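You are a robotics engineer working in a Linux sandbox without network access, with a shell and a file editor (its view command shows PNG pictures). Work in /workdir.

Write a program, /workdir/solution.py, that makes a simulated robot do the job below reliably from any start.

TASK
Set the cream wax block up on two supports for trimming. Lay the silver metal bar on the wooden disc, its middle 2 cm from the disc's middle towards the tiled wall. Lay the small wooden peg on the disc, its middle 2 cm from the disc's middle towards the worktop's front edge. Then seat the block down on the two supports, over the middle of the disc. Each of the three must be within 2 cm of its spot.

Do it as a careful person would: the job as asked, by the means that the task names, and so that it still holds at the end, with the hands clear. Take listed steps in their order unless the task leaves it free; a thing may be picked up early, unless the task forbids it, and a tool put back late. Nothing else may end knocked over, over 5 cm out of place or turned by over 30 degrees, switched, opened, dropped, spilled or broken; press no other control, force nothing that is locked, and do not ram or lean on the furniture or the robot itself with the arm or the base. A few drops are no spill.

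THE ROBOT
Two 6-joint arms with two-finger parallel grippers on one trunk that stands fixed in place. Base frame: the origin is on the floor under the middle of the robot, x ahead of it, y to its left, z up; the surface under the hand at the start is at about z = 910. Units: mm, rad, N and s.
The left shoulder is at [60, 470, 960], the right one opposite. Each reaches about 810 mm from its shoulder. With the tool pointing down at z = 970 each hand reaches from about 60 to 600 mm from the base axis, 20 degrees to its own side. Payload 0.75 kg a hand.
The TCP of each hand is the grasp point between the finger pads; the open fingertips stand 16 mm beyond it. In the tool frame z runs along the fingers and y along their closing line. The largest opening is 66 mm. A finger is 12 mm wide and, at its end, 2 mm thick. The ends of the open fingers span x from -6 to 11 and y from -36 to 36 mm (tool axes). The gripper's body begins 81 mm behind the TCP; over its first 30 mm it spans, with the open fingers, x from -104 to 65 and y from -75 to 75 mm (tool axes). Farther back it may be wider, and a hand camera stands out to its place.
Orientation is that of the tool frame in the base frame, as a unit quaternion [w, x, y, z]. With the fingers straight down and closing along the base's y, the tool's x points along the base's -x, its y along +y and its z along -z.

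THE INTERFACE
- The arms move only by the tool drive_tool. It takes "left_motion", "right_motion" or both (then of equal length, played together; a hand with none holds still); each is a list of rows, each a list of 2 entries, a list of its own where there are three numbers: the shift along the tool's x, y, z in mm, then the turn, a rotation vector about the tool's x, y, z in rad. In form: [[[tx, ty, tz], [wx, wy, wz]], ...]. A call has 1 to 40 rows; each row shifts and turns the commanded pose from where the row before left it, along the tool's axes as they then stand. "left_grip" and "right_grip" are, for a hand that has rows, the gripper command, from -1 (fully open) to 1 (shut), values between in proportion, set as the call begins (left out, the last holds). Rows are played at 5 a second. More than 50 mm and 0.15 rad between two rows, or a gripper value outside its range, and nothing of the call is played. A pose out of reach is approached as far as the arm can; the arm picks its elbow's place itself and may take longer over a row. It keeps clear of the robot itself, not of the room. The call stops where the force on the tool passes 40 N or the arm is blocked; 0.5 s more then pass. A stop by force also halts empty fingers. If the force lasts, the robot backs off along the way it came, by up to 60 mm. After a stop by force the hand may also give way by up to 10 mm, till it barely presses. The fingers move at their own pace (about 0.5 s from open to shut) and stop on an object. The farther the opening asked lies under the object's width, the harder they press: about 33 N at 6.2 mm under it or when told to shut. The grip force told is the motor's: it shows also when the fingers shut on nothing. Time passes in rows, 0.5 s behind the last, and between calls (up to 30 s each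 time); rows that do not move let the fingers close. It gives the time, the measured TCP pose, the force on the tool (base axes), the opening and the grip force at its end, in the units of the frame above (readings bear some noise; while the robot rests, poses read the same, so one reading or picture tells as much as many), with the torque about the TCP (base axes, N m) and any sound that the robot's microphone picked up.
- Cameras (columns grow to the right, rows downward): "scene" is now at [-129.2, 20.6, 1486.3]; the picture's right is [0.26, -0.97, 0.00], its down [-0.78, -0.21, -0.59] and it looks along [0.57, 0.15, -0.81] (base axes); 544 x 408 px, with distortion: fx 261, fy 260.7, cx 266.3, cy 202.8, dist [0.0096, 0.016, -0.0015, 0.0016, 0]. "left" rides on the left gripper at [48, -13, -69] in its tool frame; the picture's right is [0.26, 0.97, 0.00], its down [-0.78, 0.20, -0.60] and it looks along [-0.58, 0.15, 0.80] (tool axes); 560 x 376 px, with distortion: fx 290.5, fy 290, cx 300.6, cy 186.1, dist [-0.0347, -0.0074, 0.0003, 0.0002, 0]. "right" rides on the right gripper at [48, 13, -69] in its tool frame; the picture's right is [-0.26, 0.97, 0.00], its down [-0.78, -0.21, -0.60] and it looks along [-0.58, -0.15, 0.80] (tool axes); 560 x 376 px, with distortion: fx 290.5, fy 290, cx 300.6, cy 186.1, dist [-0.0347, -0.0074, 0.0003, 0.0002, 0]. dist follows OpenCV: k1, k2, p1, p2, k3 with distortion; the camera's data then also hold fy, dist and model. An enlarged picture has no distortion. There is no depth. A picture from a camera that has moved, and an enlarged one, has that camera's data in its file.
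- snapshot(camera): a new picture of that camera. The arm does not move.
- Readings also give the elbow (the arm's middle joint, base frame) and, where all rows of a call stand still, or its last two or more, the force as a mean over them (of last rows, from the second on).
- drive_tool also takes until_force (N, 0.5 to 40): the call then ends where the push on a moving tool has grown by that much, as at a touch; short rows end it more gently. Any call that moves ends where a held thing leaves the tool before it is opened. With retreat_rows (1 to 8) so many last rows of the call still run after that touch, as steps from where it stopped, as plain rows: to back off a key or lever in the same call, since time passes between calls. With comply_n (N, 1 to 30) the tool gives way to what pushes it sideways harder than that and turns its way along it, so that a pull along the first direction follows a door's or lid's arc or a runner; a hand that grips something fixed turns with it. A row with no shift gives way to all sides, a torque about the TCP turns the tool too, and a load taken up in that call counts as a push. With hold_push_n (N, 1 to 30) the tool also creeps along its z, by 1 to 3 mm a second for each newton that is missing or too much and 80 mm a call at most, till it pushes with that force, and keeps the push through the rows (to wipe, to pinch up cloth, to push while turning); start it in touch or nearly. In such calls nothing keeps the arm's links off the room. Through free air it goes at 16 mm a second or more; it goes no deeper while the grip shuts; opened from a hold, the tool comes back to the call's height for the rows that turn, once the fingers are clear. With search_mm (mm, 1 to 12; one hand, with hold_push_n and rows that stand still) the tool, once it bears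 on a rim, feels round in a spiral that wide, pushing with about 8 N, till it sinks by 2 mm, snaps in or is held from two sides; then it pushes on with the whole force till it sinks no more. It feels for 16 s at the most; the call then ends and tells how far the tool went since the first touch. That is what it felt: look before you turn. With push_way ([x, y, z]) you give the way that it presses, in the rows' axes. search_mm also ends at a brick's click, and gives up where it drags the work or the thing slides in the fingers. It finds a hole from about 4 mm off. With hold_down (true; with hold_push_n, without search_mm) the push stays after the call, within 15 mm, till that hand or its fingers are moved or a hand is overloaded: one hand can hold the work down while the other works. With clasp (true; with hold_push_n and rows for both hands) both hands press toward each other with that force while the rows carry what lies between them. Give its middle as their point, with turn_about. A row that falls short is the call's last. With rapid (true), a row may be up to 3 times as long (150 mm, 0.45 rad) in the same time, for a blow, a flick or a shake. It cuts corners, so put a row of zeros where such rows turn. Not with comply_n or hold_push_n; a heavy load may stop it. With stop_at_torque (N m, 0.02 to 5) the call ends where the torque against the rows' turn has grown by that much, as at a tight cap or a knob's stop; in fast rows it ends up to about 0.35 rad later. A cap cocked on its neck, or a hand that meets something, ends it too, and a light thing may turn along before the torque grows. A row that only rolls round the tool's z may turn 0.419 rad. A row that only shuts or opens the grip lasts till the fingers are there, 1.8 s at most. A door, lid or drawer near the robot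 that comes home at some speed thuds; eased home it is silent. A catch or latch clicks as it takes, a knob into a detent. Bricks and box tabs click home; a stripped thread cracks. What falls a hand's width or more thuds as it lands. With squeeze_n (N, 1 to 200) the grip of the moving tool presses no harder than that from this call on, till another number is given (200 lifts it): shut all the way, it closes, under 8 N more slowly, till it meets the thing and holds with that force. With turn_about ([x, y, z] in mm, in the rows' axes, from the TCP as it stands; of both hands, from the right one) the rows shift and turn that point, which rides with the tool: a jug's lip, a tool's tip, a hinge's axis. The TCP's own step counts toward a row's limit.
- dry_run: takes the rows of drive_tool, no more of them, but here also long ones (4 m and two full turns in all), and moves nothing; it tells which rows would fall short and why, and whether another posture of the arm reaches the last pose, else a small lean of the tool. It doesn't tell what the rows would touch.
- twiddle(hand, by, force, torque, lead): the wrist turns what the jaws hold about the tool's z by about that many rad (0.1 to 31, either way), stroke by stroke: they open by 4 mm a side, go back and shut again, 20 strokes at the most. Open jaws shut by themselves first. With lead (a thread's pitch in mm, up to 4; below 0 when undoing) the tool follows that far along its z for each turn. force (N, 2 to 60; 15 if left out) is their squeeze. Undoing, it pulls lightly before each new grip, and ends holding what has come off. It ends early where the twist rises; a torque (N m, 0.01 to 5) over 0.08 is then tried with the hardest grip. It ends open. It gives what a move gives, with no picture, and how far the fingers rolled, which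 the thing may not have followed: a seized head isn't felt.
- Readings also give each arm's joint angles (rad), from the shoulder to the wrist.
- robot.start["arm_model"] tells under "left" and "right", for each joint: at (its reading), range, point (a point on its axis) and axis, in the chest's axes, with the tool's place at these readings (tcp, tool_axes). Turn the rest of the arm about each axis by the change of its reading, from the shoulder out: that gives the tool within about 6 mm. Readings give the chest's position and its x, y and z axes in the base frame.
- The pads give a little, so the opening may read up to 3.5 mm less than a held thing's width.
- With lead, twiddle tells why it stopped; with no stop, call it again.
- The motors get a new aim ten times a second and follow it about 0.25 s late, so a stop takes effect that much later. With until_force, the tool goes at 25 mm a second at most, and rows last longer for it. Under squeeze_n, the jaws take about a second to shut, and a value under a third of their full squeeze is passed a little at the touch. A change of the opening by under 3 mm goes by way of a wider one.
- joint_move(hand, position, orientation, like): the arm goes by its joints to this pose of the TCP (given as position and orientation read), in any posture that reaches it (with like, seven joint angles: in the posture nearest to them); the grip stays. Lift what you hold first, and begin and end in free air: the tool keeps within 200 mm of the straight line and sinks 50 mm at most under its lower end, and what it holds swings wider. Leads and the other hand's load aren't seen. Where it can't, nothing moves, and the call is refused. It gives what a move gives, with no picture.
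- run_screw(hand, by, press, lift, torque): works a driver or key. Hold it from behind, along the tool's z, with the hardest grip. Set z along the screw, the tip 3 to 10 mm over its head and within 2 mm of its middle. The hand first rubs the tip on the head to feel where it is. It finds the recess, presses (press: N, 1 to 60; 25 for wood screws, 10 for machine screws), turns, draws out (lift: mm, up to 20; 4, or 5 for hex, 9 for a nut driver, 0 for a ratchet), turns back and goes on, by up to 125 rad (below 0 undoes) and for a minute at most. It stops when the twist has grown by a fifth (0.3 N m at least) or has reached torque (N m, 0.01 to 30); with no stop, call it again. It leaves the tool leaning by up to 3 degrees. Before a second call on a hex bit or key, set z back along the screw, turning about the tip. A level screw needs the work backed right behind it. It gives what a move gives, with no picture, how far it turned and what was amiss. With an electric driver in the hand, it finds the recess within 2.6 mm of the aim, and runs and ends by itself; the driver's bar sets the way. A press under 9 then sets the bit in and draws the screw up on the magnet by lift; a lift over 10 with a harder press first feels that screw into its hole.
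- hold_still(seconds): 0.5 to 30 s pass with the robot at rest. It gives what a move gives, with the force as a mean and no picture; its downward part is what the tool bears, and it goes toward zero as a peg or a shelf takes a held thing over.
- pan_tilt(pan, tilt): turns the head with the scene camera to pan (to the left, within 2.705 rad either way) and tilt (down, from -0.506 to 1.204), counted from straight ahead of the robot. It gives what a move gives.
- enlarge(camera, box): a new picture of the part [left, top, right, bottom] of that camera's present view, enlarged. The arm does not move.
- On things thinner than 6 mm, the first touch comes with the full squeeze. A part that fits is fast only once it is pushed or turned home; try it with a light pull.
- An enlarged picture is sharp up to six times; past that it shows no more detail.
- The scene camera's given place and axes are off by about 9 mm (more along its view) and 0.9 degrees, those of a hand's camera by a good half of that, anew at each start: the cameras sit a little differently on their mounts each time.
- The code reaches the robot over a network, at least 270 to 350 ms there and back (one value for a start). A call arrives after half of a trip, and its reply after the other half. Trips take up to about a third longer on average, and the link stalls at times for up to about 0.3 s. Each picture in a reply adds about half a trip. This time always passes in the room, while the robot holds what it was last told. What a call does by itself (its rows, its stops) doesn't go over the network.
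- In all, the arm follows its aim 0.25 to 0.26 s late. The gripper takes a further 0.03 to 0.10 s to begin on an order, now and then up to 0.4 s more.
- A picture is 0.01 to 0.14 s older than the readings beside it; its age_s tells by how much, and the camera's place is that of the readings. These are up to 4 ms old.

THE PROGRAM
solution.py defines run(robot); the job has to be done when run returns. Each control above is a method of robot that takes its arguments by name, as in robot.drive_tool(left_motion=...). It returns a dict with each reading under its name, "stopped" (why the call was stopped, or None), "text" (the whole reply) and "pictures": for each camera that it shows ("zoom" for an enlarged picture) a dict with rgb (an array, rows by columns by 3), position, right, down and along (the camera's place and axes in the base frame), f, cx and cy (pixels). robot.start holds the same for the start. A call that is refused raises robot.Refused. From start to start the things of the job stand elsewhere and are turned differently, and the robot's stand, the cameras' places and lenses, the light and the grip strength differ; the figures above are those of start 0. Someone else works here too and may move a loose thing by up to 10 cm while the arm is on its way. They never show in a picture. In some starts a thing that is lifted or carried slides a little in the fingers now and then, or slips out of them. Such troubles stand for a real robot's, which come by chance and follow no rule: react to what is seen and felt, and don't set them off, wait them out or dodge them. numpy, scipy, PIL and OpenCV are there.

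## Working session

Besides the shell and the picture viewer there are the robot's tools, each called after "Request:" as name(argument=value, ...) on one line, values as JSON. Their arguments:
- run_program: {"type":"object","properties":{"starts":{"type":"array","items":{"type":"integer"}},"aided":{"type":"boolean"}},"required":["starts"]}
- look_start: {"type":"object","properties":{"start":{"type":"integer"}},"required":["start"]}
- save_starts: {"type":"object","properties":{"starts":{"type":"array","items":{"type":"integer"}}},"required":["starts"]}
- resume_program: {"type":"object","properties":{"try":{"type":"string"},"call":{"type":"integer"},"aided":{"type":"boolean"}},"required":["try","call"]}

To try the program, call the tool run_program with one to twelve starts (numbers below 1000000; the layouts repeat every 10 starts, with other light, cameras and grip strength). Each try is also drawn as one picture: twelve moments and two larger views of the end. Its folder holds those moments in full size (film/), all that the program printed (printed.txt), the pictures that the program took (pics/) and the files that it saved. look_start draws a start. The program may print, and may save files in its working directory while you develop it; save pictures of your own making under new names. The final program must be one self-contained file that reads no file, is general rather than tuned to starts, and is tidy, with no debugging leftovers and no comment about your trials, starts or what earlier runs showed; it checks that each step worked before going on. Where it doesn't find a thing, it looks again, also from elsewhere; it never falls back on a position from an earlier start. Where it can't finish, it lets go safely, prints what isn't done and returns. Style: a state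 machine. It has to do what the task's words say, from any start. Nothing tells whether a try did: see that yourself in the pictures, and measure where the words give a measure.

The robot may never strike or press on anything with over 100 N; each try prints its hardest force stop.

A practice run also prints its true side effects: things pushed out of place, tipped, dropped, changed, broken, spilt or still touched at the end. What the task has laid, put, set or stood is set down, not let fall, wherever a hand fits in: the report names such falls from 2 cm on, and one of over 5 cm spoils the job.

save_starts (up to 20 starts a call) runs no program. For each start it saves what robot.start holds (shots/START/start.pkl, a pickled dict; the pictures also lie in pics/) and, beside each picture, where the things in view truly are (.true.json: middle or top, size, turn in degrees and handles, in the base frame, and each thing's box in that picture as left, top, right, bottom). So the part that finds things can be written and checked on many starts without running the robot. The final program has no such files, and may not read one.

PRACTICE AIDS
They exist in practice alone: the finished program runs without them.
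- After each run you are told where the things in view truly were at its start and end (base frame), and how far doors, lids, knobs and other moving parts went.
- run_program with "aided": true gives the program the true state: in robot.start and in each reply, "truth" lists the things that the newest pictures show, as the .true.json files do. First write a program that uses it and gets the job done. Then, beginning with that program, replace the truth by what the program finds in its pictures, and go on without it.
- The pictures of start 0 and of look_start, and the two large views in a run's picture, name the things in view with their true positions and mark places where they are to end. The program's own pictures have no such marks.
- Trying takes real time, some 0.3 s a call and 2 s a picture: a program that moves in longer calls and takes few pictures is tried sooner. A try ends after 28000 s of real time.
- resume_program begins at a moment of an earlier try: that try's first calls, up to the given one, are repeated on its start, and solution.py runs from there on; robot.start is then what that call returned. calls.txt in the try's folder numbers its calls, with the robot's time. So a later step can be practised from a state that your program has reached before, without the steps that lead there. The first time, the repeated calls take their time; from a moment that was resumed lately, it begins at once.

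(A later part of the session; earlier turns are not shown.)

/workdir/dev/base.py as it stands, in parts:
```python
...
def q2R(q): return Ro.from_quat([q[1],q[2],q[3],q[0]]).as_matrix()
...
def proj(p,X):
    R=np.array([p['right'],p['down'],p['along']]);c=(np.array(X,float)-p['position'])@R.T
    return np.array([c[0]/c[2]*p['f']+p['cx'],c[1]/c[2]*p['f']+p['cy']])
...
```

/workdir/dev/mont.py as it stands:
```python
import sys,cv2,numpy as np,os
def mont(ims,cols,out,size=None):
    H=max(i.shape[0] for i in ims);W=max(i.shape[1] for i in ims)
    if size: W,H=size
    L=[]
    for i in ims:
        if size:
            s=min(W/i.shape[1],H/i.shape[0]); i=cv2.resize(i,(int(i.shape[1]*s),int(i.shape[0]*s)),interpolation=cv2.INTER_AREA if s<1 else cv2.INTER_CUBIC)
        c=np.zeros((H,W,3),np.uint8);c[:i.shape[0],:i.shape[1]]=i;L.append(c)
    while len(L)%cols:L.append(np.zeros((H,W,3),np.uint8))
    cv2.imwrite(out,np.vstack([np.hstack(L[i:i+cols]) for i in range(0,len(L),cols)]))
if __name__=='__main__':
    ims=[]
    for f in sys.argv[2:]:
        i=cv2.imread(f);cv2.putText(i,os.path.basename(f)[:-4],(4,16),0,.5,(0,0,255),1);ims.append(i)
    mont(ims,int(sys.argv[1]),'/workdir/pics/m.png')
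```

```bash
cd /workdir; mkdir -p src; cat > src/a_geometry.py <<'E'
"""Sets a wax block up on two supports, a metal bar and a wooden peg, on a wooden disc.

The head camera finds the things by their outlines and maps the worktop's speckle.
Each hand camera finds its own true pose on that map, which corrects the arm's
readings.  A state machine takes each thing through find, plan, approach, grasp,
carry, set down and check, and goes back a step wherever a check fails.

Lengths are in mm.  Poses are 4 x 4 matrices in the base frame.
"""
import itertools
from collections import Counter, namedtuple

import cv2
import numpy as np
from scipy.optimize import least_squares
from scipy.spatial.transform import Rotation

WORKTOP_Z = 910.0
WORK_AREA = ((255.0, -420.0), (765.0, 540.0))    # corners of the part that is searched
MAP_AREA = ((240.0, -480.0), (860.0, 600.0))
TO_WALL = np.array([1.0, 0.0, 0.0])
UP = np.array([0.0, 0.0, 1.0])


# ---------------------------------------------------------------- geometry

def pose_of(position=(0, 0, 0), rotation=np.eye(3)):
    pose = np.eye(4)
    pose[:3, :3], pose[:3, 3] = rotation, position
    return pose


def turn(axis, degrees):
    """Rotation matrix about the axis 'x', 'y' or 'z'."""
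    return rotation_of(np.eye(3)["xyz".index(axis)] * np.radians(degrees))


def rotation_of(vector):
    return cv2.Rodrigues(np.array(vector, float))[0]


def vector_of(rotation):
    return Rotation.from_matrix(rotation).as_rotvec()


def apply(pose, points):
    return np.asarray(points, float) @ pose[:3, :3].T + pose[:3, 3]


def inverse(pose):
    return pose_of(-pose[:3, :3].T @ pose[:3, 3], pose[:3, :3].T)


def shifted(pose, shift):
    return pose_of(pose[:3, 3] + shift, pose[:3, :3])


def nudged(pose, step):
    """The pose shifted by step[:3] and turned about its own origin by step[3:] (base axes)."""
    return pose_of(pose[:3, 3] + step[:3], rotation_of(step[3:]) @ pose[:3, :3])


def step_between(start, end):
    return np.r_[end[:3, 3] - start[:3, 3], vector_of(end[:3, :3] @ start[:3, :3].T)]


def yaw_of(pose):
    return np.degrees(np.arctan2(pose[1, 0], pose[0, 0]))


def tilt_of(pose):
    return np.degrees(np.arccos(np.clip(pose[2, 2], -1, 1)))


def half_turn(degrees):
    """The angle of a line, brought into -90 .. 90 degrees."""
    return (degrees + 90) % 180 - 90


def unit(vectors):
    return vectors / np.maximum(np.linalg.norm(vectors, axis=-1, keepdims=True), 1e-9)


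def ramp(value, zero_at, one_at):
    return np.clip((value - zero_at) / (one_at - zero_at), 0, 1)


def blur(image, sigma):
    return cv2.GaussianBlur(image.astype(np.float32), (0, 0), sigma)


def grown(mask, radius):
    kernel = cv2.getStructuringElement(cv2.MORPH_ELLIPSE, (2 * radius + 1,) * 2)
    return cv2.dilate(mask.astype(np.uint8), kernel) > 0


def level_grid(low, high, step, z):
    """Points of a level plane: rows run along x, columns along y."""
    x, y = np.meshgrid(np.arange(low[0], high[0], step), np.arange(low[1], high[1], step),
                       indexing="ij")
    return np.stack([x, y, np.full(x.shape, z)], axis=-1)


# ---------------------------------------------------------------- pictures

class View:
    """A picture with its lens and its camera's pose."""

    def __init__(self, picture):
        axes = np.array([picture["right"], picture["down"], picture["along"]]).T
        self.pose = pose_of(picture["position"], Rotation.from_matrix(axes).as_matrix())
        self.focal = np.array([picture["f"], picture.get("fy", picture["f"])])
        self.centre = np.array([picture["cx"], picture["cy"]])
        self.dist = np.array(picture.get("dist", np.zeros(5)), float)
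        red, green, blue = np.moveaxis(np.log(blur(picture["rgb"], 0.8) + 8), -1, 0)
        # Brightness and two hues, as logarithms: light and colour cast only shift them.
        self.colour = np.dstack([(red + 2 * green + blue) / 4, red - green, green - blue])
        self.size = np.array(red.shape[::-1])
        bright = np.percentile(self.colour[..., 0], 80)
        self.black = (self.colour[..., 0] < bright - 0.95).astype(np.float32)

    @property
    def eye(self):
        return self.pose[:3, 3]

    def project(self, points, pose=None):
        local = apply(inverse(self.pose if pose is None else pose), points)
        depth = np.maximum(local[..., 2], 1e-3)
        x, y = local[..., 0] / depth, local[..., 1] / depth
        k1, k2, p1, p2, k3 = self.dist
        r2 = np.minimum(x * x + y * y, 3.0)
        gain = 1 + r2 * (k1 + r2 * (k2 + r2 * k3))
        x, y = np.clip(x, -5, 5), np.clip(y, -5, 5)
        bent = np.stack([x * gain + 2 * p1 * x * y + p2 * (r2 + 2 * x * x),
                         y * gain + 2 * p2 * x * y + p1 * (r2 + 2 * y * y)], axis=-1)
        return bent * self.focal + self.centre

    def shows(self, pixels, margin=2):
        return np.all((pixels >= margin) & (pixels <= self.size - 1 - margin), axis=-1)

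    def scale_at(self, points):
        """Pixels per mm at these points."""
        return self.focal[0] / np.maximum((points - self.eye) @ self.pose[:3, 2], 1.0)


def sample(image, pixels):
    """The image's values at a two-dimensional array of pixel positions."""
    return cv2.remap(image, pixels.astype(np.float32), None, cv2.INTER_LINEAR,
                     borderMode=cv2.BORDER_REPLICATE)


E
cat > src/b_map.py <<'E'
# ---------------------------------------------------------------- the worktop as a map

def speckle(view, grid):
    """The worktop's speckle seen from above, at even contrast, and where it shows."""
    pixels = view.project(grid)
    rays = view.eye - grid
    resolved = view.scale_at(grid) * rays[..., 2] / np.linalg.norm(rays, axis=-1) > 0.3
    light = sample(view.colour[..., 0], pixels)
    edges = np.abs(blur(light, 1.0) - blur(light, 3.5)) > 0.1
    valid = ~grown(edges | ~view.shows(pixels) | (sample(view.black, pixels) > 0), 3) & resolved
    weight = blur(valid, 3.0) + 1e-3
    pattern = (blur(light, 0.7) - blur(light * valid, 3.0) / weight) * valid
    contrast = np.sqrt(blur(pattern ** 2, 8.0) / (blur(valid, 8.0) + 1e-3) + 0.004 ** 2)
    return np.clip(pattern / contrast, -2.5, 2.5).astype(np.float32), valid


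class SpeckleMap:
    """The worktop's speckle at 1 mm a pixel; tells where a hand camera truly is."""

    PATCH = 28

    def __init__(self, views):
        self.grid = level_grid(*MAP_AREA, 1.0, WORKTOP_Z)
        patterns, valid = zip(*(speckle(view, self.grid) for view in views))
        self.pattern = (np.sum(patterns, 0) / np.maximum(np.sum(valid, 0), 1)).astype(np.float32)

    def matches(self, view, reach):
        """Pairs of worktop points: where the view's pose puts a patch, and where the map has it."""
        pattern, valid = speckle(view, self.grid)
        padded = np.pad(self.pattern, reach)
        size, stride = self.PATCH, self.PATCH // 2
        cover = cv2.boxFilter(valid.astype(np.float32), -1, (size, size), anchor=(0, 0))
        seen, mapped = [], []
        for i, j in np.argwhere(cover[:-size:stride, :-size:stride] > 0.6) * stride:
            patch = pattern[i:i + size, j:j + size]
            window = padded[i:i + size + 2 * reach, j:j + size + 2 * reach]
            score = cv2.matchTemplate(window, patch, cv2.TM_CCORR) / (cover[i, j] * size * size)
            a, b = np.unravel_index(score.argmax(), score.shape)
            if score[a, b] > 0.3 and 0 < a < 2 * reach and 0 < b < 2 * reach:
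                shift = [a + peak_offset(*score[a - 1:a + 2, b]) - reach,
                         b + peak_offset(*score[a, b - 1:b + 2]) - reach, 0]
                seen.append(self.grid[i, j] + [(size - 1) / 2, (size - 1) / 2, 0])
                mapped.append(seen[-1] + shift)
        return np.array(seen), np.array(mapped)

    def locate(self, view):
        """Corrects the view's pose.  Gives the matched pixels and map points, or None."""
        given = view.pose
        for reach, tolerance in ((60, 3.0), (12, 2.0), (4, 1.2)):
            seen, mapped = self.matches(view, reach)
            agree = agreeing(seen, mapped, tolerance)
            if agree.sum() < (7 if reach > 4 else max(14, len(seen) / 2)):
                view.pose = given
                return None
            pixels, points = view.project(seen[agree]), mapped[agree]
            view.pose = camera_from_points(view, given, pixels, points)[0]
        return pixels, points


def peak_offset(before, peak, after):
    """Where the parabola through three values peaks, counted from the middle one."""
    return 0.5 * (after - before) / np.maximum(2 * peak - before - after, 1e-6)


def agreeing(seen, mapped, tolerance):
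    """Which of the matches agree on one view of a plane."""
    if len(seen) < 7:
        return np.zeros(len(seen), bool)
    _, mask = cv2.findHomography(seen[:, :2], mapped[:, :2], cv2.RANSAC, tolerance,
                                 maxIters=20000, confidence=0.999)
    return mask.ravel() > 0


def camera_from_points(view, expected, pixels, points):
    """The camera pose near the expected one that shows the points at the pixels; its misfit."""
    scale = view.scale_at(points)[:, None]
    doubt = np.array([15, 15, 15, 0.08, 0.08, 0.08])

    def misfit(step):
        error = (view.project(points, nudged(expected, step)) - pixels) / scale
        return np.r_[error.ravel() / 0.3, step / doubt]

    fit = least_squares(misfit, step_between(expected, view.pose), x_scale=doubt, loss="soft_l1")
    return nudged(expected, fit.x), fit.fun[:-6]


E
cat > dev/lib.py <<'E'
import glob,pickle,sys,time
import numpy as np
np.set_printoptions(precision=1,suppress=True,linewidth=170)
sys.path.insert(0,'/workdir/dev')
from mont import mont
from base import q2R
for f in sorted(glob.glob('/workdir/src/*.py')): exec(compile(open(f).read(),f,'exec'))
def pic(r): return list(r['pictures'].values())[0]
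E
cat > dev/t5.py <<'E'
from lib import *
for s in (1,4,5,13,17,9):
    log=pickle.load(open(f'/workdir/runs/004_start{s}/log.pkl','rb'))
    M=SpeckleMap([View(pic(r)) for n,k,r in log if k.get('tag')=='tile'])
    for n,k,r in log:
        if (k.get('tag') or '')[-3:] in('_hi','_lo'):
            h=k['camera'];v=View(pic(r));c0=v.pose;t=time.time();m=M.locate(v)
            T=pose_of(k['last'][h+'_position'],q2R(k['last'][h+'_orientation']))
            if m is None: print(s,h,k['tag'],'FAIL');continue
            d=step_between(T,v.pose@inverse(c0)@T);res=camera_from_points(v,c0,*m)[1]*.3
            if s in(1,5) or k['tag'].endswith('lid_lo'):print(s,h,k['tag'],len(m[0]),d[:3],np.degrees(d[3:]),'%.2f %.1fs'%(res.std(),time.time()-t))
E
cd dev; python3 t5.py
```

```text
1 left bar_hi 456 [ 1.18 -1.23 -0.24] [-2.42  3.36  1.78] 0.20 0.7s
1 left bar_lo 225 [ 0.91 -0.86  1.5 ] [-2.48  3.34  2.12] 0.13 0.5s
1 left peg_hi 537 [ 1.75 -3.31 -0.84] [-2.43  2.67  1.66] 0.22 0.8s
1 left peg_lo 303 [ 0.87 -4.3   0.5 ] [-2.52  2.72  2.25] 0.14 0.5s
1 left block_hi 459 [ 2.47 -6.33 -1.62] [-2.79  2.26  1.98] 0.25 0.8s
1 left block_lo 241 [ 1.9  -7.06 -0.09] [-2.85  2.29  2.57] 0.16 0.6s
1 left lid_hi 249 [ 1.83 -6.52 -1.93] [-3.75  2.27  1.86] 0.23 0.6s
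1 left lid_lo 96 [ 0.77 -6.39 -0.53] [-3.76  2.2   2.02] 0.21 0.4s
1 right bar_hi 425 [-1.51  0.36  2.04] [ 1.19 -1.34  1.79] 0.31 0.7s
1 right bar_lo 211 [-2.   -0.17  3.51] [ 1.19 -1.26  1.89] 0.24 0.5s
4 left lid_lo 112 [ -7.66 -18.51  -6.07] [ 3.53 -2.67 -3.09] 0.30 0.4s
5 left peg_hi 275 [ -9.52 -10.56   9.21] [-2.67  2.45  1.84] 0.19 0.6s
5 left peg_lo 105 [ -9.84 -12.15   7.95] [-2.63  2.5   1.81] 0.20 0.4s
5 left block_hi 439 [-8.64 -8.13  4.33] [-2.13  1.08  1.99] 0.30 0.7s
5 left block_lo 290 [-8.86 -9.81  3.13] [-2.1   1.08  2.27] 0.25 0.6s
5 left lid_hi 411 [-6.86 -7.65  4.59] [-2.5   1.11  1.77] 0.32 0.7s
5 left lid_lo 227 [-7.16 -9.39  3.13] [-2.43  1.07  2.02] 0.23 0.5s
5 right bar_hi 441 [ -7.98 -16.76   4.63] [-1.2  -0.82  3.12] 0.28 0.7s
5 right bar_lo 284 [ -8.31 -15.84   3.42] [-1.3  -0.93  3.58] 0.19 0.5s
5 right peg_hi 484 [ -8.53 -12.14   5.59] [-0.88 -1.12  3.46] 0.34 0.7s
5 right peg_lo 304 [ -8.72 -11.36   3.86] [-0.98 -1.26  3.79] 0.30 0.6s
5 right block_hi 431 [-9.3  -6.81  6.49] [-0.93 -1.88  2.75] 0.27 0.7s
5 right block_lo 215 [-8.82 -5.85  4.05] [-0.89 -2.02  3.07] 0.22 0.5s
5 right lid_hi 337 [-8.96 -9.97  6.46] [-1.52 -2.04  2.86] 0.36 0.6s
5 right lid_lo 168 [-9.15 -9.42  4.63] [-1.59 -2.19  3.02] 0.23 0.5s
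13 left lid_lo 231 [-21.89 -21.85  -8.43] [-0.47  2.41 -3.25] 0.39 0.5s
17 right lid_lo 175 [-23.27  12.83   2.25] [4.37 1.9  3.13] 0.49 0.5s
9 left lid_lo 199 [-8.09 -7.33  5.42] [-1.28 -0.32  2.19] 0.47 0.5s
9 right lid_lo 48 [-3.59 10.25 -3.49] [-0.58  1.05 -1.29] 0.35 0.4s
```

```bash
cd /workdir; cat > src/c_shapes.py <<'E'
# ---------------------------------------------------------------- the things' shapes

class Part:
    """A convex part: the hull of some points, rounded off by a radius."""

    def __init__(self, core, radius, is_box=False):
        self.core, self.radius, self.is_box = np.array(core, float), radius, is_box

    def hides(self, points, eye):
        """Which of the points lie behind or inside this part (all in the thing's frame)."""
        if not self.is_box:
            return np.zeros(len(points), bool)
        rays = eye - points + 1e-9
        low = (self.core.min(0) - 0.8 * self.radius - points) / rays
        high = (self.core.max(0) + 0.8 * self.radius - points) / rays
        return np.maximum(np.minimum(low, high).max(1), 0) < np.maximum(low, high).min(1)


def box(x, y, z, radius):
    spans = [(low + radius, high - radius) for low, high in (x, y, z)]
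    return Part(list(itertools.product(*spans)), radius, is_box=True)


def drum(foot_radius, top_radius, height, radius):
    angles = np.linspace(0, 2 * np.pi, 60, endpoint=False)
    rings = ((foot_radius - radius, radius), (top_radius - radius, height - radius))
    return Part([(r * np.cos(a), r * np.sin(a), z) for r, z in rings for a in angles], radius)


def wooden(tint):
    return ramp(tint[..., 1] + tint[..., 2], 0.22, 0.36) * ramp(tint[..., 1], 0.0, 0.06)


def creamy(tint):
    return (ramp(tint[..., 2], 0.03, 0.07) * ramp(tint[..., 1] + tint[..., 2], 0.36, 0.26)
            * ramp(tint[..., 0], -0.6, -0.3))


def silvery(tint):
    return (ramp(np.abs(tint[..., 2]), 0.14, 0.07) * ramp(tint[..., 0], -1.3, -1.0)
            * (0.5 + 0.5 * ramp(np.abs(tint[..., 0]), 0.05, 0.25)))


# A thing's frame: origin in the middle of its underside, x along its length, z up.
# 'likeness' rates a colour, given relative to the worktop's, from 0 to 1.
Shape = namedtuple("Shape", "size parts likeness round")

SHAPES = {
    "disc": Shape((120, 120, 14), [drum(60, 60, 14, 1.0)], wooden, True),
    "pitcher": Shape((124, 124, 112), [drum(54, 62, 112, 1.0)], silvery, True),
    "peg": Shape((64, 10, 10), [box((-32, 32), (-5, 5), (0, 10), 1.5)], wooden, False),
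    "bar": Shape((110, 22, 12), [box((-55, -31), (-11, 11), (0, 12), 0.5),
                                 box((31, 55), (-11, 11), (0, 12), 0.5),
                                 box((-54, 54), (-11, 11), (0, 2.5), 0.5)], silvery, False),
    "block": Shape((80, 56, 28), [box((-38, -2), (-25, 25), (16, 28), 3.5),
                                  box((2, 38), (-25, 25), (16, 28), 3.5),
                                  box((-40, 40), (-28, 28), (0, 18), 3.5)], creamy, False),
}


def outline(shape, pose, eye, spacing):
    """Points on the shape's outline as seen from the eye, and their outward normals.

    Both are in the thing's frame.
    """
    eye = apply(inverse(pose), eye)
    along = unit(-eye)
    across = unit(np.cross(along, np.eye(3)[np.abs(along).argmin()]))
    axes = np.array([across, np.cross(along, across), along])
    all_points, all_normals = [], []
    for part in shape.parts:
        local = (part.core - eye) @ axes.T
        flat = (local[:, :2] / local[:, 2:] * 1000).astype(np.float32)
        corners = part.core[cv2.convexHull(flat, returnPoints=False)[:, 0]]
        sides = np.roll(corners, -1, axis=0) - corners
        lengths = np.linalg.norm(np.cross(sides, along), axis=1) + 1e-9
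        ends = np.cumsum(lengths)
        way = np.arange(spacing / 2, ends[-1], spacing)
        side = np.searchsorted(ends, way)
        points = corners[side] + sides[side] * (1 - (ends[side] - way) / lengths[side])[:, None]
        normals = unit(np.cross(sides[side], points - eye))
        normals *= np.sign(np.sum(normals * (points - part.core.mean(0)), axis=1))[:, None]
        points = points + normals * part.radius
        shown = np.ones(len(points), bool)
        for other in shape.parts:
            if other is not part:
                shown &= ~other.hides(points, eye)
        all_points.append(points[shown])
        all_normals.append(normals[shown])
    return np.vstack(all_points), np.vstack(all_normals)


def inner_points(shape):
    """Points well inside the thing (its own frame), where its colour is read."""
    return np.vstack([part.core.mean(0) + (part.core[::1 + len(part.core) // 16] - part.core.mean(0))
                      * share for part in shape.parts[:2] for share in (0.3, 0.7)])


# ---------------------------------------------------------------- finding things

EDGE_WEIGHTS = np.array([1.0, 1.5, 2.0], np.float32)    # of brightness and the two hues
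ON_LEVEL = np.array([30, 30, 0.05, 0.002, 0.002, 0.5])  # doubt about a thing that lies flat

Fit = namedtuple("Fit", "pose support shown likeness")


def worktop_colour(view):
    """The worktop's colour in this picture: that of the least coloured of its bright pixels."""
    pixels = view.project(level_grid(*MAP_AREA, 6.0, WORKTOP_Z))
    colours = sample(view.colour, pixels)[view.shows(pixels) & (sample(view.black, pixels) == 0)]
    if len(colours) < 20:
        colours = view.colour.reshape(-1, 3)
    warmth = colours[:, 1] + colours[:, 2]
    return np.median(colours[np.abs(warmth - np.percentile(warmth, 25)) < 0.08], axis=0)


def edges_near(view, points, normals, reach, hidden_by):
    """For outline points, the nearest clear edge in the picture within the reach (mm).

    Gives the edge's pixel, its direction, its weight and whether the point is in sight.
    """
    pixels = view.project(points)
    outward = view.project(points + normals) - pixels
    scale = np.linalg.norm(outward, axis=1)
    offsets = np.linspace(-reach, reach, 33)
    line = pixels[:, None] + outward[:, None] * offsets[:, None]
    gap = (outward * np.maximum(0.6, 1.2 / scale)[:, None])[:, None]
    jump = sample(view.colour, line + gap) - sample(view.colour, line - gap)
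    strength = np.linalg.norm(jump * EDGE_WEIGHTS, axis=-1)
    inner = strength[:, 1:-1]
    peaks = (inner >= strength[:, :-2]) & (inner >= strength[:, 2:])
    rating = peaks * np.sqrt(inner) * (1 - 0.6 * np.abs(offsets[1:-1]) / reach)
    rows, best = np.arange(len(points)), rating.argmax(1) + 1
    fine = peak_offset(strength[rows, best - 1], strength[rows, best], strength[rows, best + 1])
    offset = offsets[best] + np.clip(fine, -1, 1) * (offsets[1] - offsets[0])
    found = pixels + outward * offset[:, None]
    in_sight = view.shows(pixels, 4) & (sample(view.robot, np.stack([pixels, found])).max(0) == 0)
    for shape, pose in hidden_by:
        for part in shape.parts:
            in_sight &= ~part.hides(apply(inverse(pose), points), apply(inverse(pose), view.eye))
    weight = in_sight * peaks.any(1) * ramp(strength[rows, best], 0.03, 0.1)
    return found, outward / scale[:, None] ** 2, weight, in_sight


def fit_shape(shape, views, start, doubt=ON_LEVEL, reach=6.0, hidden_by=()):
    """Moves the shape from the start pose onto its outline in the views.

    'doubt' tells how far the start may be off: shifts and turns in the base's axes.
    """
    step = np.zeros(6)
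    for span in (reach, reach, 0.6 * reach, 3.0, 2.0, 2.0):
        pose = nudged(start, step)
        marks = []
        for view in views:
            points, normals = outline(shape, pose, view.eye, 2.0)
            marks.append((view, points, *edges_near(
                view, apply(pose, points), normals @ pose[:3, :3].T, span, hidden_by)))
        weight = np.concatenate([mark[4] for mark in marks])

        def gaps(trial):
            moved = nudged(start, trial)
            return np.concatenate([np.sum((view.project(apply(moved, points)) - found) * way, 1)
                                   for view, points, found, way, _, _ in marks])

        gap = gaps(step)
        slopes = np.array([gaps(step + 1e-4 * axis) - gap for axis in np.eye(6)]).T / 1e-4
        change = np.zeros(6)
        for _ in range(6):
            trust = weight / (1 + ((gap + slopes @ change) / (0.25 * span)) ** 2)
            change = np.linalg.solve((slopes.T * trust) @ slopes + np.diag(doubt ** -2.0),
                                     -slopes.T @ (trust * gap) - step / doubt ** 2)
        step = step + change
    pose = nudged(start, step)
    in_sight = np.concatenate([mark[5] for mark in marks])
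    support = np.sum(weight * ramp(np.abs(gaps(step)), 1.4, 0.7)) / max(in_sight.sum(), 15)
    return Fit(pose, support, max(mark[5].mean() for mark in marks),
               max(likeness_at(shape, view, pose) for view in views))


def likeness_at(shape, view, pose):
    pixels = view.project(apply(pose, inner_points(shape)))[None]
    in_sight = view.shows(pixels) & (sample(view.robot, pixels) == 0)
    tint = sample(view.colour, pixels)[in_sight] - worktop_colour(view)
    return shape.likeness(tint).sum() / max(len(tint), 4)


def rating_of(fit):
    return fit.support * ramp(fit.likeness, 0.0, 0.5) * ramp(fit.shown, 0.1, 0.5)


def candidates(shape, view, low, high, z, cell):
    """The best level pose of the shape in each cell of an area, by outline and colour."""
    smooth = blur(view.colour * EDGE_WEIGHTS, 0.8)
    by_x, by_y = (cv2.Sobel(smooth, cv2.CV_32F, *order) / 2 for order in ((1, 0), (0, 1)))
    slack = np.ones((3, 3), np.uint8)
    edges = [cv2.dilate(ramp(np.linalg.norm(by_x * np.cos(a) + by_y * np.sin(a), axis=-1),
                             0.05, 0.25).astype(np.float32), slack)
             for a in np.arange(8) * np.pi / 8]
    layers = [edges[k] - 0.5 * edges[k - 4] for k in range(8)]
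    layers.append(shape.likeness(view.colour - worktop_colour(view)).astype(np.float32))
    layers = [layer * (1 - view.robot) for layer in layers]
    step, margin = 2.0, 150
    count, middle_z = int(cell / step), z + shape.size[2] / 2
    found = []
    for x, y in itertools.product(np.arange(low[0], high[0], cell), np.arange(low[1], high[1], cell)):
        middle = np.array([x + cell / 2, y + cell / 2, z])
        pixels = view.project(level_grid((x - margin, y - margin),
                                         (x + cell + margin, y + cell + margin), step, middle_z))
        in_sight, rim = view.shows(pixels), int(margin / step)
        if not in_sight[rim:-rim, rim:-rim].any():
            continue
        stack = np.array([sample(layer, pixels) * in_sight for layer in layers])
        windows = np.lib.stride_tricks.sliding_window_view(stack, (count, count), axis=(1, 2))

        def gather(layer, points):
            """The layers' mean over the points, for each shift of them within the cell."""
            rays = points - view.eye
            flat = view.eye + rays * ((middle_z - view.eye[2]) / rays[:, 2:])
            i, j = np.clip(np.round((flat - middle)[:, :2] / step) + rim, 0, 2 * rim).astype(int).T
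            return windows[layer, i, j].mean(0)

        best = []
        for yaw in [0] if shape.round else range(0, 180, 5):
            pose = pose_of(middle, turn("z", yaw))
            points, normals = outline(shape, pose, view.eye, 4.0)
            way = view.project(apply(pose, points + normals)) - view.project(apply(pose, points))
            layer = np.round(np.arctan2(way[:, 1], way[:, 0]) * 8 / np.pi).astype(int) % 8
            score = (gather(layer, apply(pose, points))
                     * (0.2 + gather(8, apply(pose, inner_points(shape)))))
            i, j = np.unravel_index(score.argmax(), score.shape)
            best.append((score[i, j], pose_of((x + i * step, y + j * step, z), pose[:3, :3])))
        found.append(max(best, key=lambda entry: entry[0]))
    return found


def search(shape, views, low, high, z=WORKTOP_Z, cell=128, doubt=ON_LEVEL):
    """The best fit of the shape within an area of any of the views, or None."""
    found = [(score, pose, view) for view in views
             for score, pose in candidates(shape, view, low, high, z, cell)]
    found.sort(key=lambda entry: -entry[0])
    fits = [fit_shape(shape, [view], pose, doubt, reach=4.0) for _, pose, view in found[:5]]
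    return max(fits, key=rating_of, default=None)


E
python3 - <<'E'
import re
s=open('/workdir/src/a_geometry.py').read()
s=s.replace("""        self.black = (self.colour[..., 0] < bright - 0.95).astype(np.float32)
""","""        black = self.colour[..., 0] < bright - 0.9
        self.robot = grown(~grown(~black, 3), 6).astype(np.float32)    # wide black areas
""")
open('/workdir/src/a_geometry.py','w').write(s)
for f in('b_map','c_shapes'):
    s=open(f'/workdir/src/{f}.py').read().replace('view.black','view.robot');open(f'/workdir/src/{f}.py','w').write(s)
E
cat >> dev/lib.py <<'E'
def draw(rgb,view,items,k=2,crop=None):
    im=cv2.resize(rgb[:,:,::-1],None,fx=k,fy=k,interpolation=cv2.INTER_CUBIC)
    for sh,pose in items:
        P=view.project(apply(pose,outline(sh,pose,view.eye,2.5)[0]))
        for u in P: cv2.circle(im,(int((u[0]+.5)*k),int((u[1]+.5)*k)),1,(0,0,255),-1)
    if crop:
        c=((P.max(0)+P.min(0))/2*k).astype(int);x=max(c[0]-crop[0]//2,0);y=max(c[1]-crop[1]//2,0);im=im[y:y+crop[1],x:x+crop[0]]
    return im
E
cat > dev/t6.py <<'E'
from lib import *
out=[]
for s in (1,4,5,13,17,9):
    log=pickle.load(open(f'/workdir/runs/004_start{s}/log.pkl','rb'))
    tp=[pic(r) for n,k,r in log if k.get('tag')=='tile']
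    tiles=[View(p) for p in tp]
    T={t['name'].split()[-1]:np.array(t['centre']) for n,k,r in log if k.get('tag')=='wide' for t in r['truth']};T['disc']=T['lid']
    for n,sh in SHAPES.items():
        t=time.time()
        found=[(score,pose,view) for view in tiles for score,pose in candidates(sh,view,*WORK_AREA,910,128)]
        found.sort(key=lambda e:-e[0])
        good=[e for e in found if np.linalg.norm(e[1][:2,3]-T[n][:2])<60][:1];bad=[e for e in found if np.linalg.norm(e[1][:2,3]-T[n][:2])>=60][:4]
        fg=[fit_shape(sh,[v],p,reach=4) for _,p,v in good];fb=[fit_shape(sh,[v],p,reach=4) for _,p,v in bad]
        f=fg[0]
        print(s,n,f.pose[:2,3]-T[n][:2],'yaw %.0f score %.2f/%.2f sup %.2f like %.2f rating %.2f/%.2f  %.1fs'%(yaw_of(f.pose),good[0][0],bad[0][0],f.support,f.likeness,rating_of(f),max(map(rating_of,fb)),time.time()-t))
        if n=='pitcher': out.append(draw(tp[tiles.index(good[0][2])]['rgb'],good[0][2],[(sh,f.pose)],2,(500,440)))
mont(out,3,'/workdir/pics/m.png')
E
cd dev; python3 t6.py
```

```text
1 disc [ 1.11 -5.96] yaw -95 score 1.07/0.08 sup 0.53 like 1.00 rating 0.53/0.00  1.3s
1 pitcher [  4.14 -38.72] yaw -19 score 0.50/0.32 sup 0.62 like 0.92 rating 0.62/0.40  1.2s
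1 peg [ 3.36 -1.05] yaw 90 score 1.09/0.77 sup 0.97 like 1.00 rating 0.97/0.54  2.6s
1 bar [3.   1.52] yaw 90 score 0.98/0.71 sup 0.89 like 1.00 rating 0.89/0.56  3.7s
1 block [ 2.13 -2.8 ] yaw 0 score 0.94/0.18 sup 0.87 like 0.99 rating 0.87/0.18  3.5s
4 disc [-6.31 -9.85] yaw -9 score 1.08/0.09 sup 0.50 like 1.00 rating 0.50/0.00  1.3s
4 pitcher [ -3.53 -48.98] yaw 4 score 0.54/0.31 sup 0.62 like 0.91 rating 0.62/0.31  1.2s
4 peg [ 3.85 -6.66] yaw 90 score 1.12/0.63 sup 0.94 like 1.00 rating 0.94/0.56  2.4s
4 bar [-0.7 -4.3] yaw 94 score 0.82/0.59 sup 0.69 like 0.95 rating 0.69/0.55  3.8s
4 block [ -0.14 -13.06] yaw -0 score 0.90/0.10 sup 0.69 like 0.99 rating 0.69/0.01  3.3s
5 disc [-11.47  -9.58] yaw 7 score 1.07/0.09 sup 0.84 like 1.00 rating 0.84/0.00  1.3s
5 pitcher [  1.   -37.91] yaw 40 score 0.53/0.30 sup 0.39 like 0.93 rating 0.39/0.26  1.1s
5 peg [-14.53 -11.55] yaw 89 score 1.12/0.65 sup 1.00 like 1.00 rating 1.00/0.61  2.3s
5 bar [-11.14 -14.4 ] yaw 92 score 0.87/0.64 sup 0.82 like 0.98 rating 0.82/0.62  3.5s
5 block [-12.84  -7.22] yaw -0 score 0.97/0.18 sup 0.92 like 1.00 rating 0.92/0.15  3.3s
13 disc [-25.69 -26.92] yaw 10 score 1.08/0.12 sup 0.67 like 1.00 rating 0.67/0.14  1.1s
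13 pitcher [-13.87 -63.26] yaw -41 score 0.23/0.38 sup 0.37 like 0.88 rating 0.37/0.60  1.0s
13 peg [-27.29 -20.99] yaw 88 score 1.05/0.51 sup 0.91 like 0.82 rating 0.91/0.48  2.3s
13 bar [-19.78 -17.44] yaw 89 score 0.87/0.63 sup 0.76 like 1.00 rating 0.76/0.52  3.7s
13 block [-12.56 -28.37] yaw 178 score 0.88/0.21 sup 0.80 like 0.92 rating 0.80/0.18  3.3s
17 disc [-19.95  11.43] yaw 40 score 1.08/0.19 sup 0.52 like 1.00 rating 0.52/0.27  1.2s
17 pitcher [-21.07 -20.61] yaw -1 score 0.37/0.45 sup 0.57 like 0.79 rating 0.57/0.45  1.1s
17 peg [-18.68  10.08] yaw 90 score 1.06/0.61 sup 0.99 like 0.93 rating 0.99/0.52  2.5s
17 bar [-14.55   7.79] yaw 91 score 0.99/0.71 sup 0.95 like 1.00 rating 0.95/0.82  3.7s
17 block [-16.03   6.83] yaw 0 score 0.84/0.13 sup 0.80 like 0.92 rating 0.80/0.07  3.4s
9 disc [-4.49 -1.28] yaw 0 score 1.08/0.09 sup 0.99 like 1.00 rating 0.99/0.00  1.2s
9 pitcher [ -8.52 -26.17] yaw -40 score 0.31/0.41 sup 0.37 like 0.87 rating 0.37/0.37  1.2s
9 peg [-2.28 -3.36] yaw 91 score 1.11/0.58 sup 1.00 like 1.00 rating 1.00/0.48  2.5s
9 bar [ 0.17 -2.52] yaw 91 score 1.01/0.61 sup 0.97 like 1.00 rating 0.97/0.58  3.5s
9 block [-6.29  0.08] yaw 1 score 0.89/0.10 sup 0.90 like 0.99 rating 0.90/0.00  3.6s
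```

View /workdir/pics/m.png

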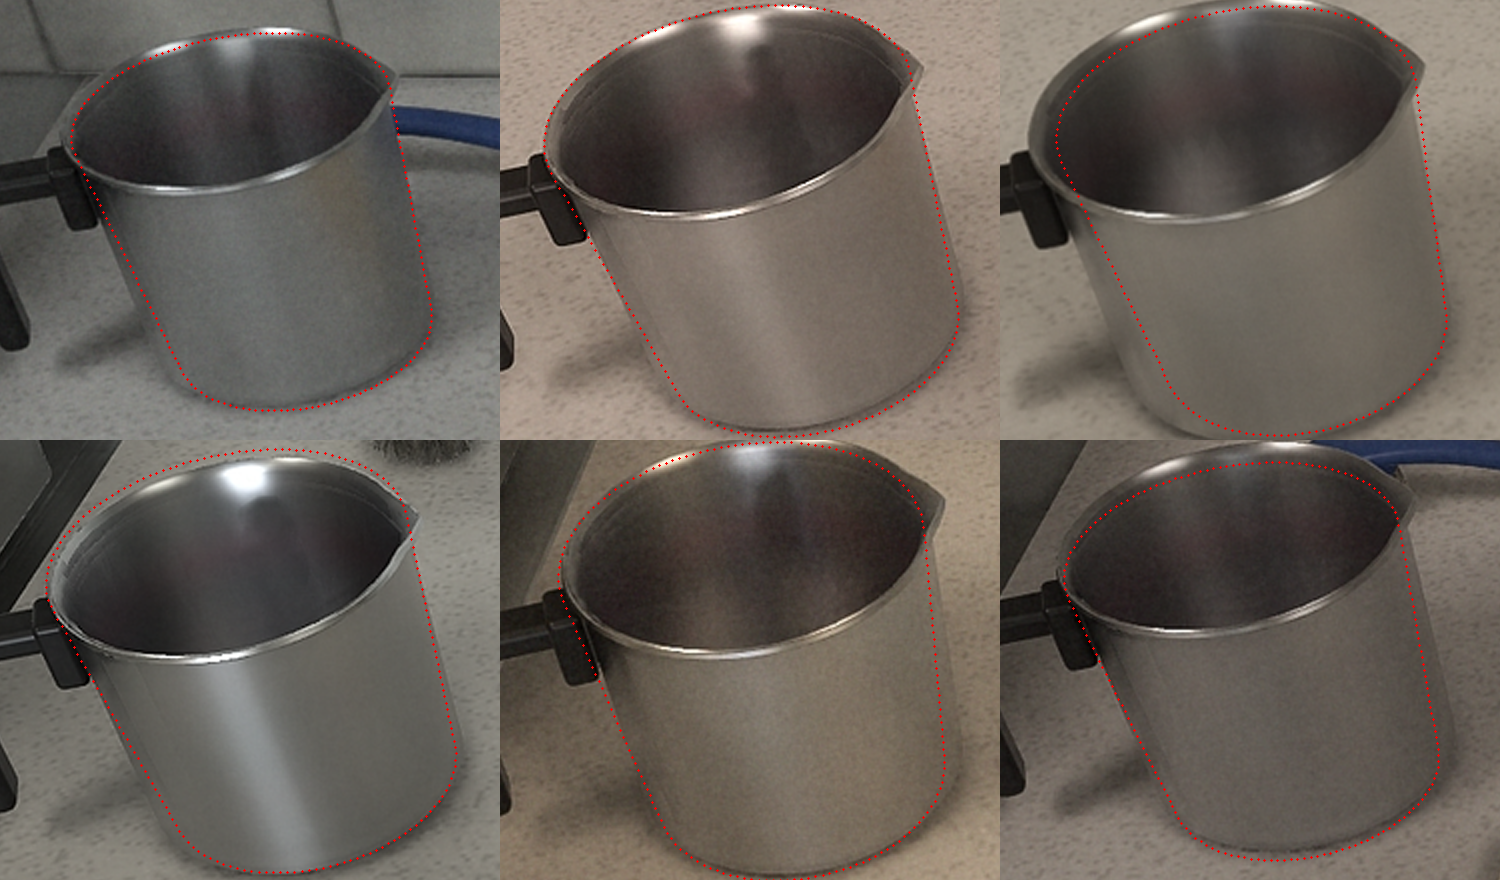

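```bash
cd /workdir; python3 - <<'E'
s=open('/workdir/src/a_geometry.py').read()
s=s.replace("""        bright = np.percentile(self.colour[..., 0], 80)
        black = self.colour[..., 0] < bright - 0.9
        self.robot = grown(~grown(~black, 3), 6).astype(np.float32)    # wide black areas
""","""        self.robot = robot_mask(self.colour[..., 0])
""")
s=s.replace('''class View:''','''def robot_mask(light):
    """Where the robot hides the room: wide black areas that come in from the picture's rim."""
    black = ~grown(light > np.percentile(light, 80) - 0.9, 3)
    _, labels = cv2.connectedComponents(black.astype(np.uint8))
    at_rim = np.r_[labels[0], labels[-1], labels[:, 0], labels[:, -1]]
    return grown(black & np.isin(labels, at_rim), 6).astype(np.float32)


class View:''')
s=s.replace('''    def shows(self''','''    def on_level(self, pixels, z, pose=None):
        """Where the rays of these pixels meet the level plane at z (lens without distortion)."""
        pose = self.pose if pose is None else pose
        rays = np.c_[(pixels - self.centre) / self.focal, np.ones(len(pixels))] @ pose[:3, :3].T
        return pose[:3, 3] + rays * ((z - pose[2, 3]) / rays[:, 2:])

    def shows(self''') if 0 else s
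s=s.replace('''def level_grid(''','''def onto_level(eye, points, z):
    """Where the rays from the eye through the points meet the level plane at z."""
    rays = points - eye
    return eye + rays * ((z - eye[2]) / rays[..., 2:])


def level_grid(''')
open('/workdir/src/a_geometry.py','w').write(s)
s=open('/workdir/src/c_shapes.py').read()
s=s.replace('''def drum(foot_radius, top_radius, height, radius):
    angles = np.linspace(0, 2 * np.pi, 60, endpoint=False)
    rings = ((foot_radius - radius, radius), (top_radius - radius, height - radius))
    return Part([(r * np.cos(a), r * np.sin(a), z) for r, z in rings for a in angles], radius)
''','''def drum(diameter, z, radius):
    ring = (diameter / 2 - radius) * np.exp(2j * np.pi * np.arange(60) / 60)
    return Part([(p.real, p.imag, h) for h in (z[0] + radius, z[1] - radius) for p in ring], radius)
''').replace('drum(60, 60, 14, 1.0)','drum(120, (0, 14), 1.0)').replace('''Shape((124, 124, 112), [drum(54, 62, 112, 1.0)], silvery, True),''','''Shape((124, 124, 112), [drum(116, (109, 112), 1.0)], dark, True),    # its mouth''')
s=s.replace('''# A thing's frame''','''def dark(tint):
    return ramp(tint[..., 0], -0.3, -0.6)


# A thing's frame''')
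s=s.replace('''            rays = points - view.eye
            flat = view.eye + rays * ((middle_z - view.eye[2]) / rays[:, 2:])
''','''            flat = onto_level(view.eye, points, middle_z)
''').replace("z + shape.size[2] / 2","z + inner_points(shape)[:, 2].mean()")
s=s.replace('''            score = (gather(layer, apply(pose, points))
                     * (0.2 + gather(8, apply(pose, inner_points(shape)))))
''','''            ends, sides = (np.maximum(gather(layer[group], apply(pose, points[group])), 0)
                           for group in facing(normals))
            score = np.sqrt(ends * sides) * (0.2 + gather(8, apply(pose, inner_points(shape))))
''').replace("return windows[layer, i, j].mean(0)","return windows[layer, i, j].sum(0) / max(len(points), 1)")
s=s.replace('''def inner_points(''','''def facing(normals):
    """Splits an outline into its ends and its sides: a mere line in a picture has no ends."""
    ends = np.abs(normals[:, 0]) > 0.3
    return ends, ~ends


def inner_points(''')
s=s.replace('''            marks.append((view, points, *edges_near(
                view, apply(pose, points), normals @ pose[:3, :3].T, span, hidden_by)))
        weight = np.concatenate([mark[4] for mark in marks])
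''','''            marks.append(Marks(view, points, normals, *edges_near(
                view, apply(pose, points), normals @ pose[:3, :3].T, span, hidden_by)))
        weight = np.concatenate([mark.weight for mark in marks])
''').replace('''            return np.concatenate([np.sum((view.project(apply(moved, points)) - found) * way, 1)
                                   for view, points, found, way, _, _ in marks])
''','''            return np.concatenate([
                np.sum((mark.view.project(apply(moved, mark.points)) - mark.found) * mark.way, 1)
                for mark in marks])
''').replace('''    in_sight = np.concatenate([mark[5] for mark in marks])
    support = np.sum(weight * ramp(np.abs(gaps(step)), 1.4, 0.7)) / max(in_sight.sum(), 15)
    return Fit(pose, support, max(mark[5].mean() for mark in marks),
''','''    in_sight = np.concatenate([mark.in_sight for mark in marks])
    on_edge = weight * ramp(np.abs(gaps(step)), 1.8, 0.9)
    ends, sides = (on_edge[group].sum() / max(in_sight[group].sum(), 4)
                   for group in facing(np.vstack([mark.normals for mark in marks])))
    return Fit(pose, np.sqrt(ends * sides), max(mark.in_sight.mean() for mark in marks),
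''').replace('''Fit = namedtuple''','''Marks = namedtuple("Marks", "view points normals found way weight in_sight")
Fit = namedtuple''')
open('/workdir/src/c_shapes.py','w').write(s)
E
cat >> src/b_map.py <<'E'
def levelling(head_eye, sightings):
    """The small turn of the head camera that makes its map agree with the hand cameras' views."""
    pivot = np.vstack([points for _, _, points in sightings]).mean(0)

    def correction(tilt):
        rotation = rotation_of([*tilt, 0])
        return pose_of(pivot - rotation @ pivot, rotation)

    def misfit(unknowns):
        move, errors = correction(unknowns[:2]), [unknowns[:2] / 0.02]
        for (view, pixels, points), step in zip(sightings, unknowns[2:].reshape(-1, 6)):
            points = onto_level(apply(move, head_eye), apply(move, points), WORKTOP_Z)
            error = view.project(points, nudged(view.pose, step)) - pixels
            errors.append((error / view.scale_at(points)[:, None]).ravel() / 0.3)
        return np.concatenate(errors)

    fit = least_squares(misfit, np.zeros(2 + 6 * len(sightings)), x_scale="jac", loss="soft_l1")
    return correction(fit.x[:2])


E
cat > src/d_fingers.py <<'E'
# ---------------------------------------------------------------- the hand camera's mount

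TIP = np.array([4.5, 0.0, 16.0])    # the middle between the fingertips, in the tool frame
TIP_HALF_WIDTH = 5.0


def finger_outline(opening):
    """Points on the edges of both fingertips (tool frame), and the way out of the finger at each."""
    points, normals = [], []
    for side in (-1, 1):
        near, far = (TIP + [x, side * opening / 2, 0] for x in (TIP_HALF_WIDTH, -TIP_HALF_WIDTH))
        for start, run, out in ((near, (3.6, side * 8.8, -18), (1, 0, 0.2)),
                                (near, far - near, (0, 0, 1)),
                                (far, (-6.3, side * 1.2, -18), (-1, 0, 0.3))):
            points += [start + share * np.array(run) for share in np.linspace(0.1, 0.9, 12)]
            normals += [out] * 12
    return np.array(points), np.array(normals, float)


def camera_mount(view, given, opening):
    """The hand camera's true pose in the tool frame, from where it sees the fingertips, or None."""
    points, normals = finger_outline(opening)
    light = view.colour[..., 0]
    doubt = np.array([6, 6, 6, 0.007, 0.007, 0.007])

    def ways_out(mount):
        pixels = view.project(points, mount)
        along = unit(np.gradient(pixels.reshape(6, 12, 2), axis=1).reshape(-1, 2))
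        across = along[:, ::-1] * [1, -1]
        outward = view.project(points + normals, mount) - pixels
        return pixels, across * np.sign(np.sum(across * outward, axis=1))[:, None]

    def brightening(places, ways, gap):
        return sample(light, places + gap * ways[:, None]) - sample(light, places - gap * ways[:, None])

    def solved(found, ways, weight, start):
        def misfit(step):
            gaps = np.sum((view.project(points, nudged(given, step)) - found) * ways, axis=1)
            return np.r_[gaps * weight, step / doubt]
        return least_squares(misfit, start, x_scale=doubt, loss="soft_l1")

    found, ways = ways_out(given)
    shifts = np.array(list(itertools.product(range(-64, 65, 2), repeat=2)))
    for finger in (slice(0, 36), slice(36, 72)):
        rise = brightening(found[finger, None] + shifts, ways[finger], 3.0)
        found[finger] += shifts[np.clip(rise, 0, 0.8).sum(0).argmax()]
    fit = solved(found, ways, 1.0, np.zeros(6))
    for reach in (5, 3):
        pixels, ways = ways_out(nudged(given, fit.x))
        offsets = np.linspace(-reach, reach, 25)
        rise = brightening(pixels[:, None] + ways[:, None] * offsets[:, None], ways, 1.0)
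        clear = rise.max(1) > 0.15
        fit = solved(pixels + ways * offsets[rise.argmax(1), None], ways, clear, fit.x)
    return nudged(given, fit.x) if np.mean(clear & (np.abs(fit.fun[:-6]) < 1.5)) > 0.7 else None


E
cat > dev/t7.py <<'E'
from lib import *
A=[];F=0
for s in range(20):
  for h in('left','right'):
    r=pickle.load(open(f'/workdir/shots/{s}/start.pkl','rb'));v=View(r['pictures'][h])
    T=pose_of(r[h+'_position'],q2R(r[h+'_orientation']));g=inverse(T)@v.pose
    m=camera_mount(v,g,r[h+'_width'])
    if m is None: F+=1;print('fail',s,h);continue
    A.append(step_between(g,m)*[1,1,1,57,57,57])
print(F,np.mean(A,0),np.std(A,0))
data=[]
for s in (1,4,5,13,17,9):
    log=pickle.load(open(f'/workdir/runs/004_start{s}/log.pkl','rb'))
    tiles=[View(pic(r)) for n,k,r in log if k.get('tag')=='tile']
    T={t['name'].split()[-1]:np.array(t['centre']) for n,k,r in log if k.get('tag')=='wide' for t in r['truth']};T['disc']=T['lid']
    M=SpeckleMap(tiles);cs=[];ms={'left':[],'right':[]}
    H=[(k,r) for n,k,r in log if (k.get('tag') or '')[-3:] in('_hi','_lo')]
    for k,r in H:
        v=View(pic(r));h=k['camera'];g=inverse(pose_of(k['last'][h+'_position'],q2R(k['last'][h+'_orientation'])))@v.pose
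        m=camera_mount(v,g,k['last'][h+'_width'])
        if m is not None: ms[h].append(step_between(g,m)*[1,1,1,57,57,57])
        if k['tag'][-3:]=='_hi':
            m=M.locate(v);cs.append(levelling(tiles[0].eye,[(v,*m)]))
    a=np.degrees([vector_of(c[:3,:3])[:2] for c in cs]);print(s,'tilt',a.mean(0),a.std(0).round(2),'mount sd',len(H),[(len(x),np.std(x,0).round(2)) for x in ms.values()])
    Z={k['tag'].replace('lid','disc'):pic(r) for n,k,r in log if k.get('tag') in('bar','peg','block','lid')}
    ZV={n:View(p) for n,p in Z.items()}
    for v in tiles+list(ZV.values()): v.pose=cs[0]@v.pose
    f=search(SHAPES['disc'],[ZV['disc']],*WORK_AREA,doubt=np.array([30,30,20,.002,.002,.002]))
    dz=f.pose[2,3]-910
    for v in tiles+list(ZV.values()): v.pose=shifted(v.pose,[0,0,-dz])
    P={n:search(SHAPES[n],[ZV[n]],*WORK_AREA) for n in ZV}
    pit=search(SHAPES['pitcher'],tiles,*WORK_AREA)
    a=np.array([P[n].pose[:2,3] for n in P]);b=np.array([T[n][:2] for n in P]);S=cv2.estimateAffinePartial2D(b,a)[0]
    print('   dz %.1f scale %.4f'%(dz,np.hypot(*S[0,:2])),np.abs(b@S[:,:2].T+S[:,2]-a).max().round(1),{n:round(float(f.support),2) for n,f in P.items()},'pit',pit.pose[:2,3]-S[:,:2]@T['pitcher'][:2]-S[:,2],round(rating_of(pit),2))
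    M=SpeckleMap(tiles)
    for n in P:
        vs=[(ZV[n],Z[n]['rgb'])]
        for k,r in H:
            if k['tag'].replace('lid','disc').startswith(n):
                v=View(pic(r))
                if M.locate(v) is not None: vs.append((v,pic(r)['rgb']))
        data.append((s,n,P[n].pose,[(v.__dict__,rgb) for v,rgb in vs]))
pickle.dump(data,open('/workdir/dev/cal.pkl','wb'))
E
cat > dev/t8.py <<'E'
from lib import *
def mk(d):
    v=View.__new__(View);v.__dict__.update(d);return v
data=pickle.load(open('/workdir/dev/cal.pkl','rb'))
out=[]
for s,n,pose,vs in data:
    if s in(4,13):
        for d,rgb in (vs[0],vs[2]): out.append(draw(rgb,mk(d),[(SHAPES[n],pose)],2,(400,330)))
mont(out,4,'/workdir/pics/m.png')
E
cd dev; python3 t7.py; python3 t8.py
```

```text
fail 17 left
1 [ 0.39  0.88  0.65 -0.04 -0.05  0.01] [4.69 3.5  4.51 0.2  0.09 0.33]
1 tilt [-0.01 -0.24] [0.04 0.06] mount sd 10 [(8, array([0.61, 0.22, 0.66, 0.04, 0.03, 0.1 ])), (2, array([0.36, 0.15, 0.21, 0.02, 0.02, 0.01]))]
   dz -12.5 scale 1.0055 0.1 {'bar': 0.96, 'peg': 1.0, 'block': 1.0, 'disc': 1.0} pit [ 10.77 -25.78] 0.87
4 tilt [ 0.46 -0.33] [0.1 0.1] mount sd 10 [(6, array([0.39, 0.5 , 0.47, 0.02, 0.01, 0.04])), (4, array([0.28, 0.28, 0.61, 0.05, 0.02, 0.06]))]
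   dz -20.5 scale 1.0048 1.1 {'bar': 0.92, 'peg': 1.0, 'block': 0.99, 'disc': 1.0} pit [  8.88 -24.58] 0.77
5 tilt [ 0.1  -0.47] [0.07 0.13] mount sd 14 [(6, array([0.84, 0.21, 0.42, 0.03, 0.09, 0.06])), (8, array([0.48, 0.48, 0.4 , 0.05, 0.03, 0.07]))]
   dz 8.4 scale 1.0064 0.4 {'bar': 0.84, 'peg': 1.0, 'block': 0.98, 'disc': 0.97} pit [  9.01 -24.82] 0.69
13 tilt [ 0.17 -0.9 ] [0.06 0.09] mount sd 12 [(8, array([0.66, 0.28, 0.53, 0.02, 0.02, 0.05])), (4, array([0.11, 0.31, 0.22, 0.05, 0.07, 0.06]))]
   dz -21.7 scale 1.0045 0.5 {'bar': 0.91, 'peg': 1.0, 'block': 0.98, 'disc': 1.0} pit [  8.65 -25.66] 0.7
17 tilt [ 0.26 -1.09] [0.06 0.07] mount sd 10 [(2, array([0.5 , 0.06, 0.36, 0.02, 0.01, 0.08])), (8, array([0.4 , 0.55, 0.57, 0.03, 0.03, 0.06]))]
   dz -9.5 scale 1.0034 0.2 {'bar': 0.99, 'peg': 1.0, 'block': 0.98, 'disc': 1.0} pit [  9.52 -23.39] 0.82
9 tilt [0.39 0.75] [0.05 0.08] mount sd 10 [(4, array([0.5 , 0.1 , 0.33, 0.08, 0.06, 0.11])), (6, array([0.53, 0.21, 0.32, 0.11, 0.06, 0.08]))]
   dz 4.0 scale 1.0038 0.2 {'bar': 0.97, 'peg': 1.0, 'block': 0.99, 'disc': 1.0} pit [ 10.37 -26.09] 0.8
```

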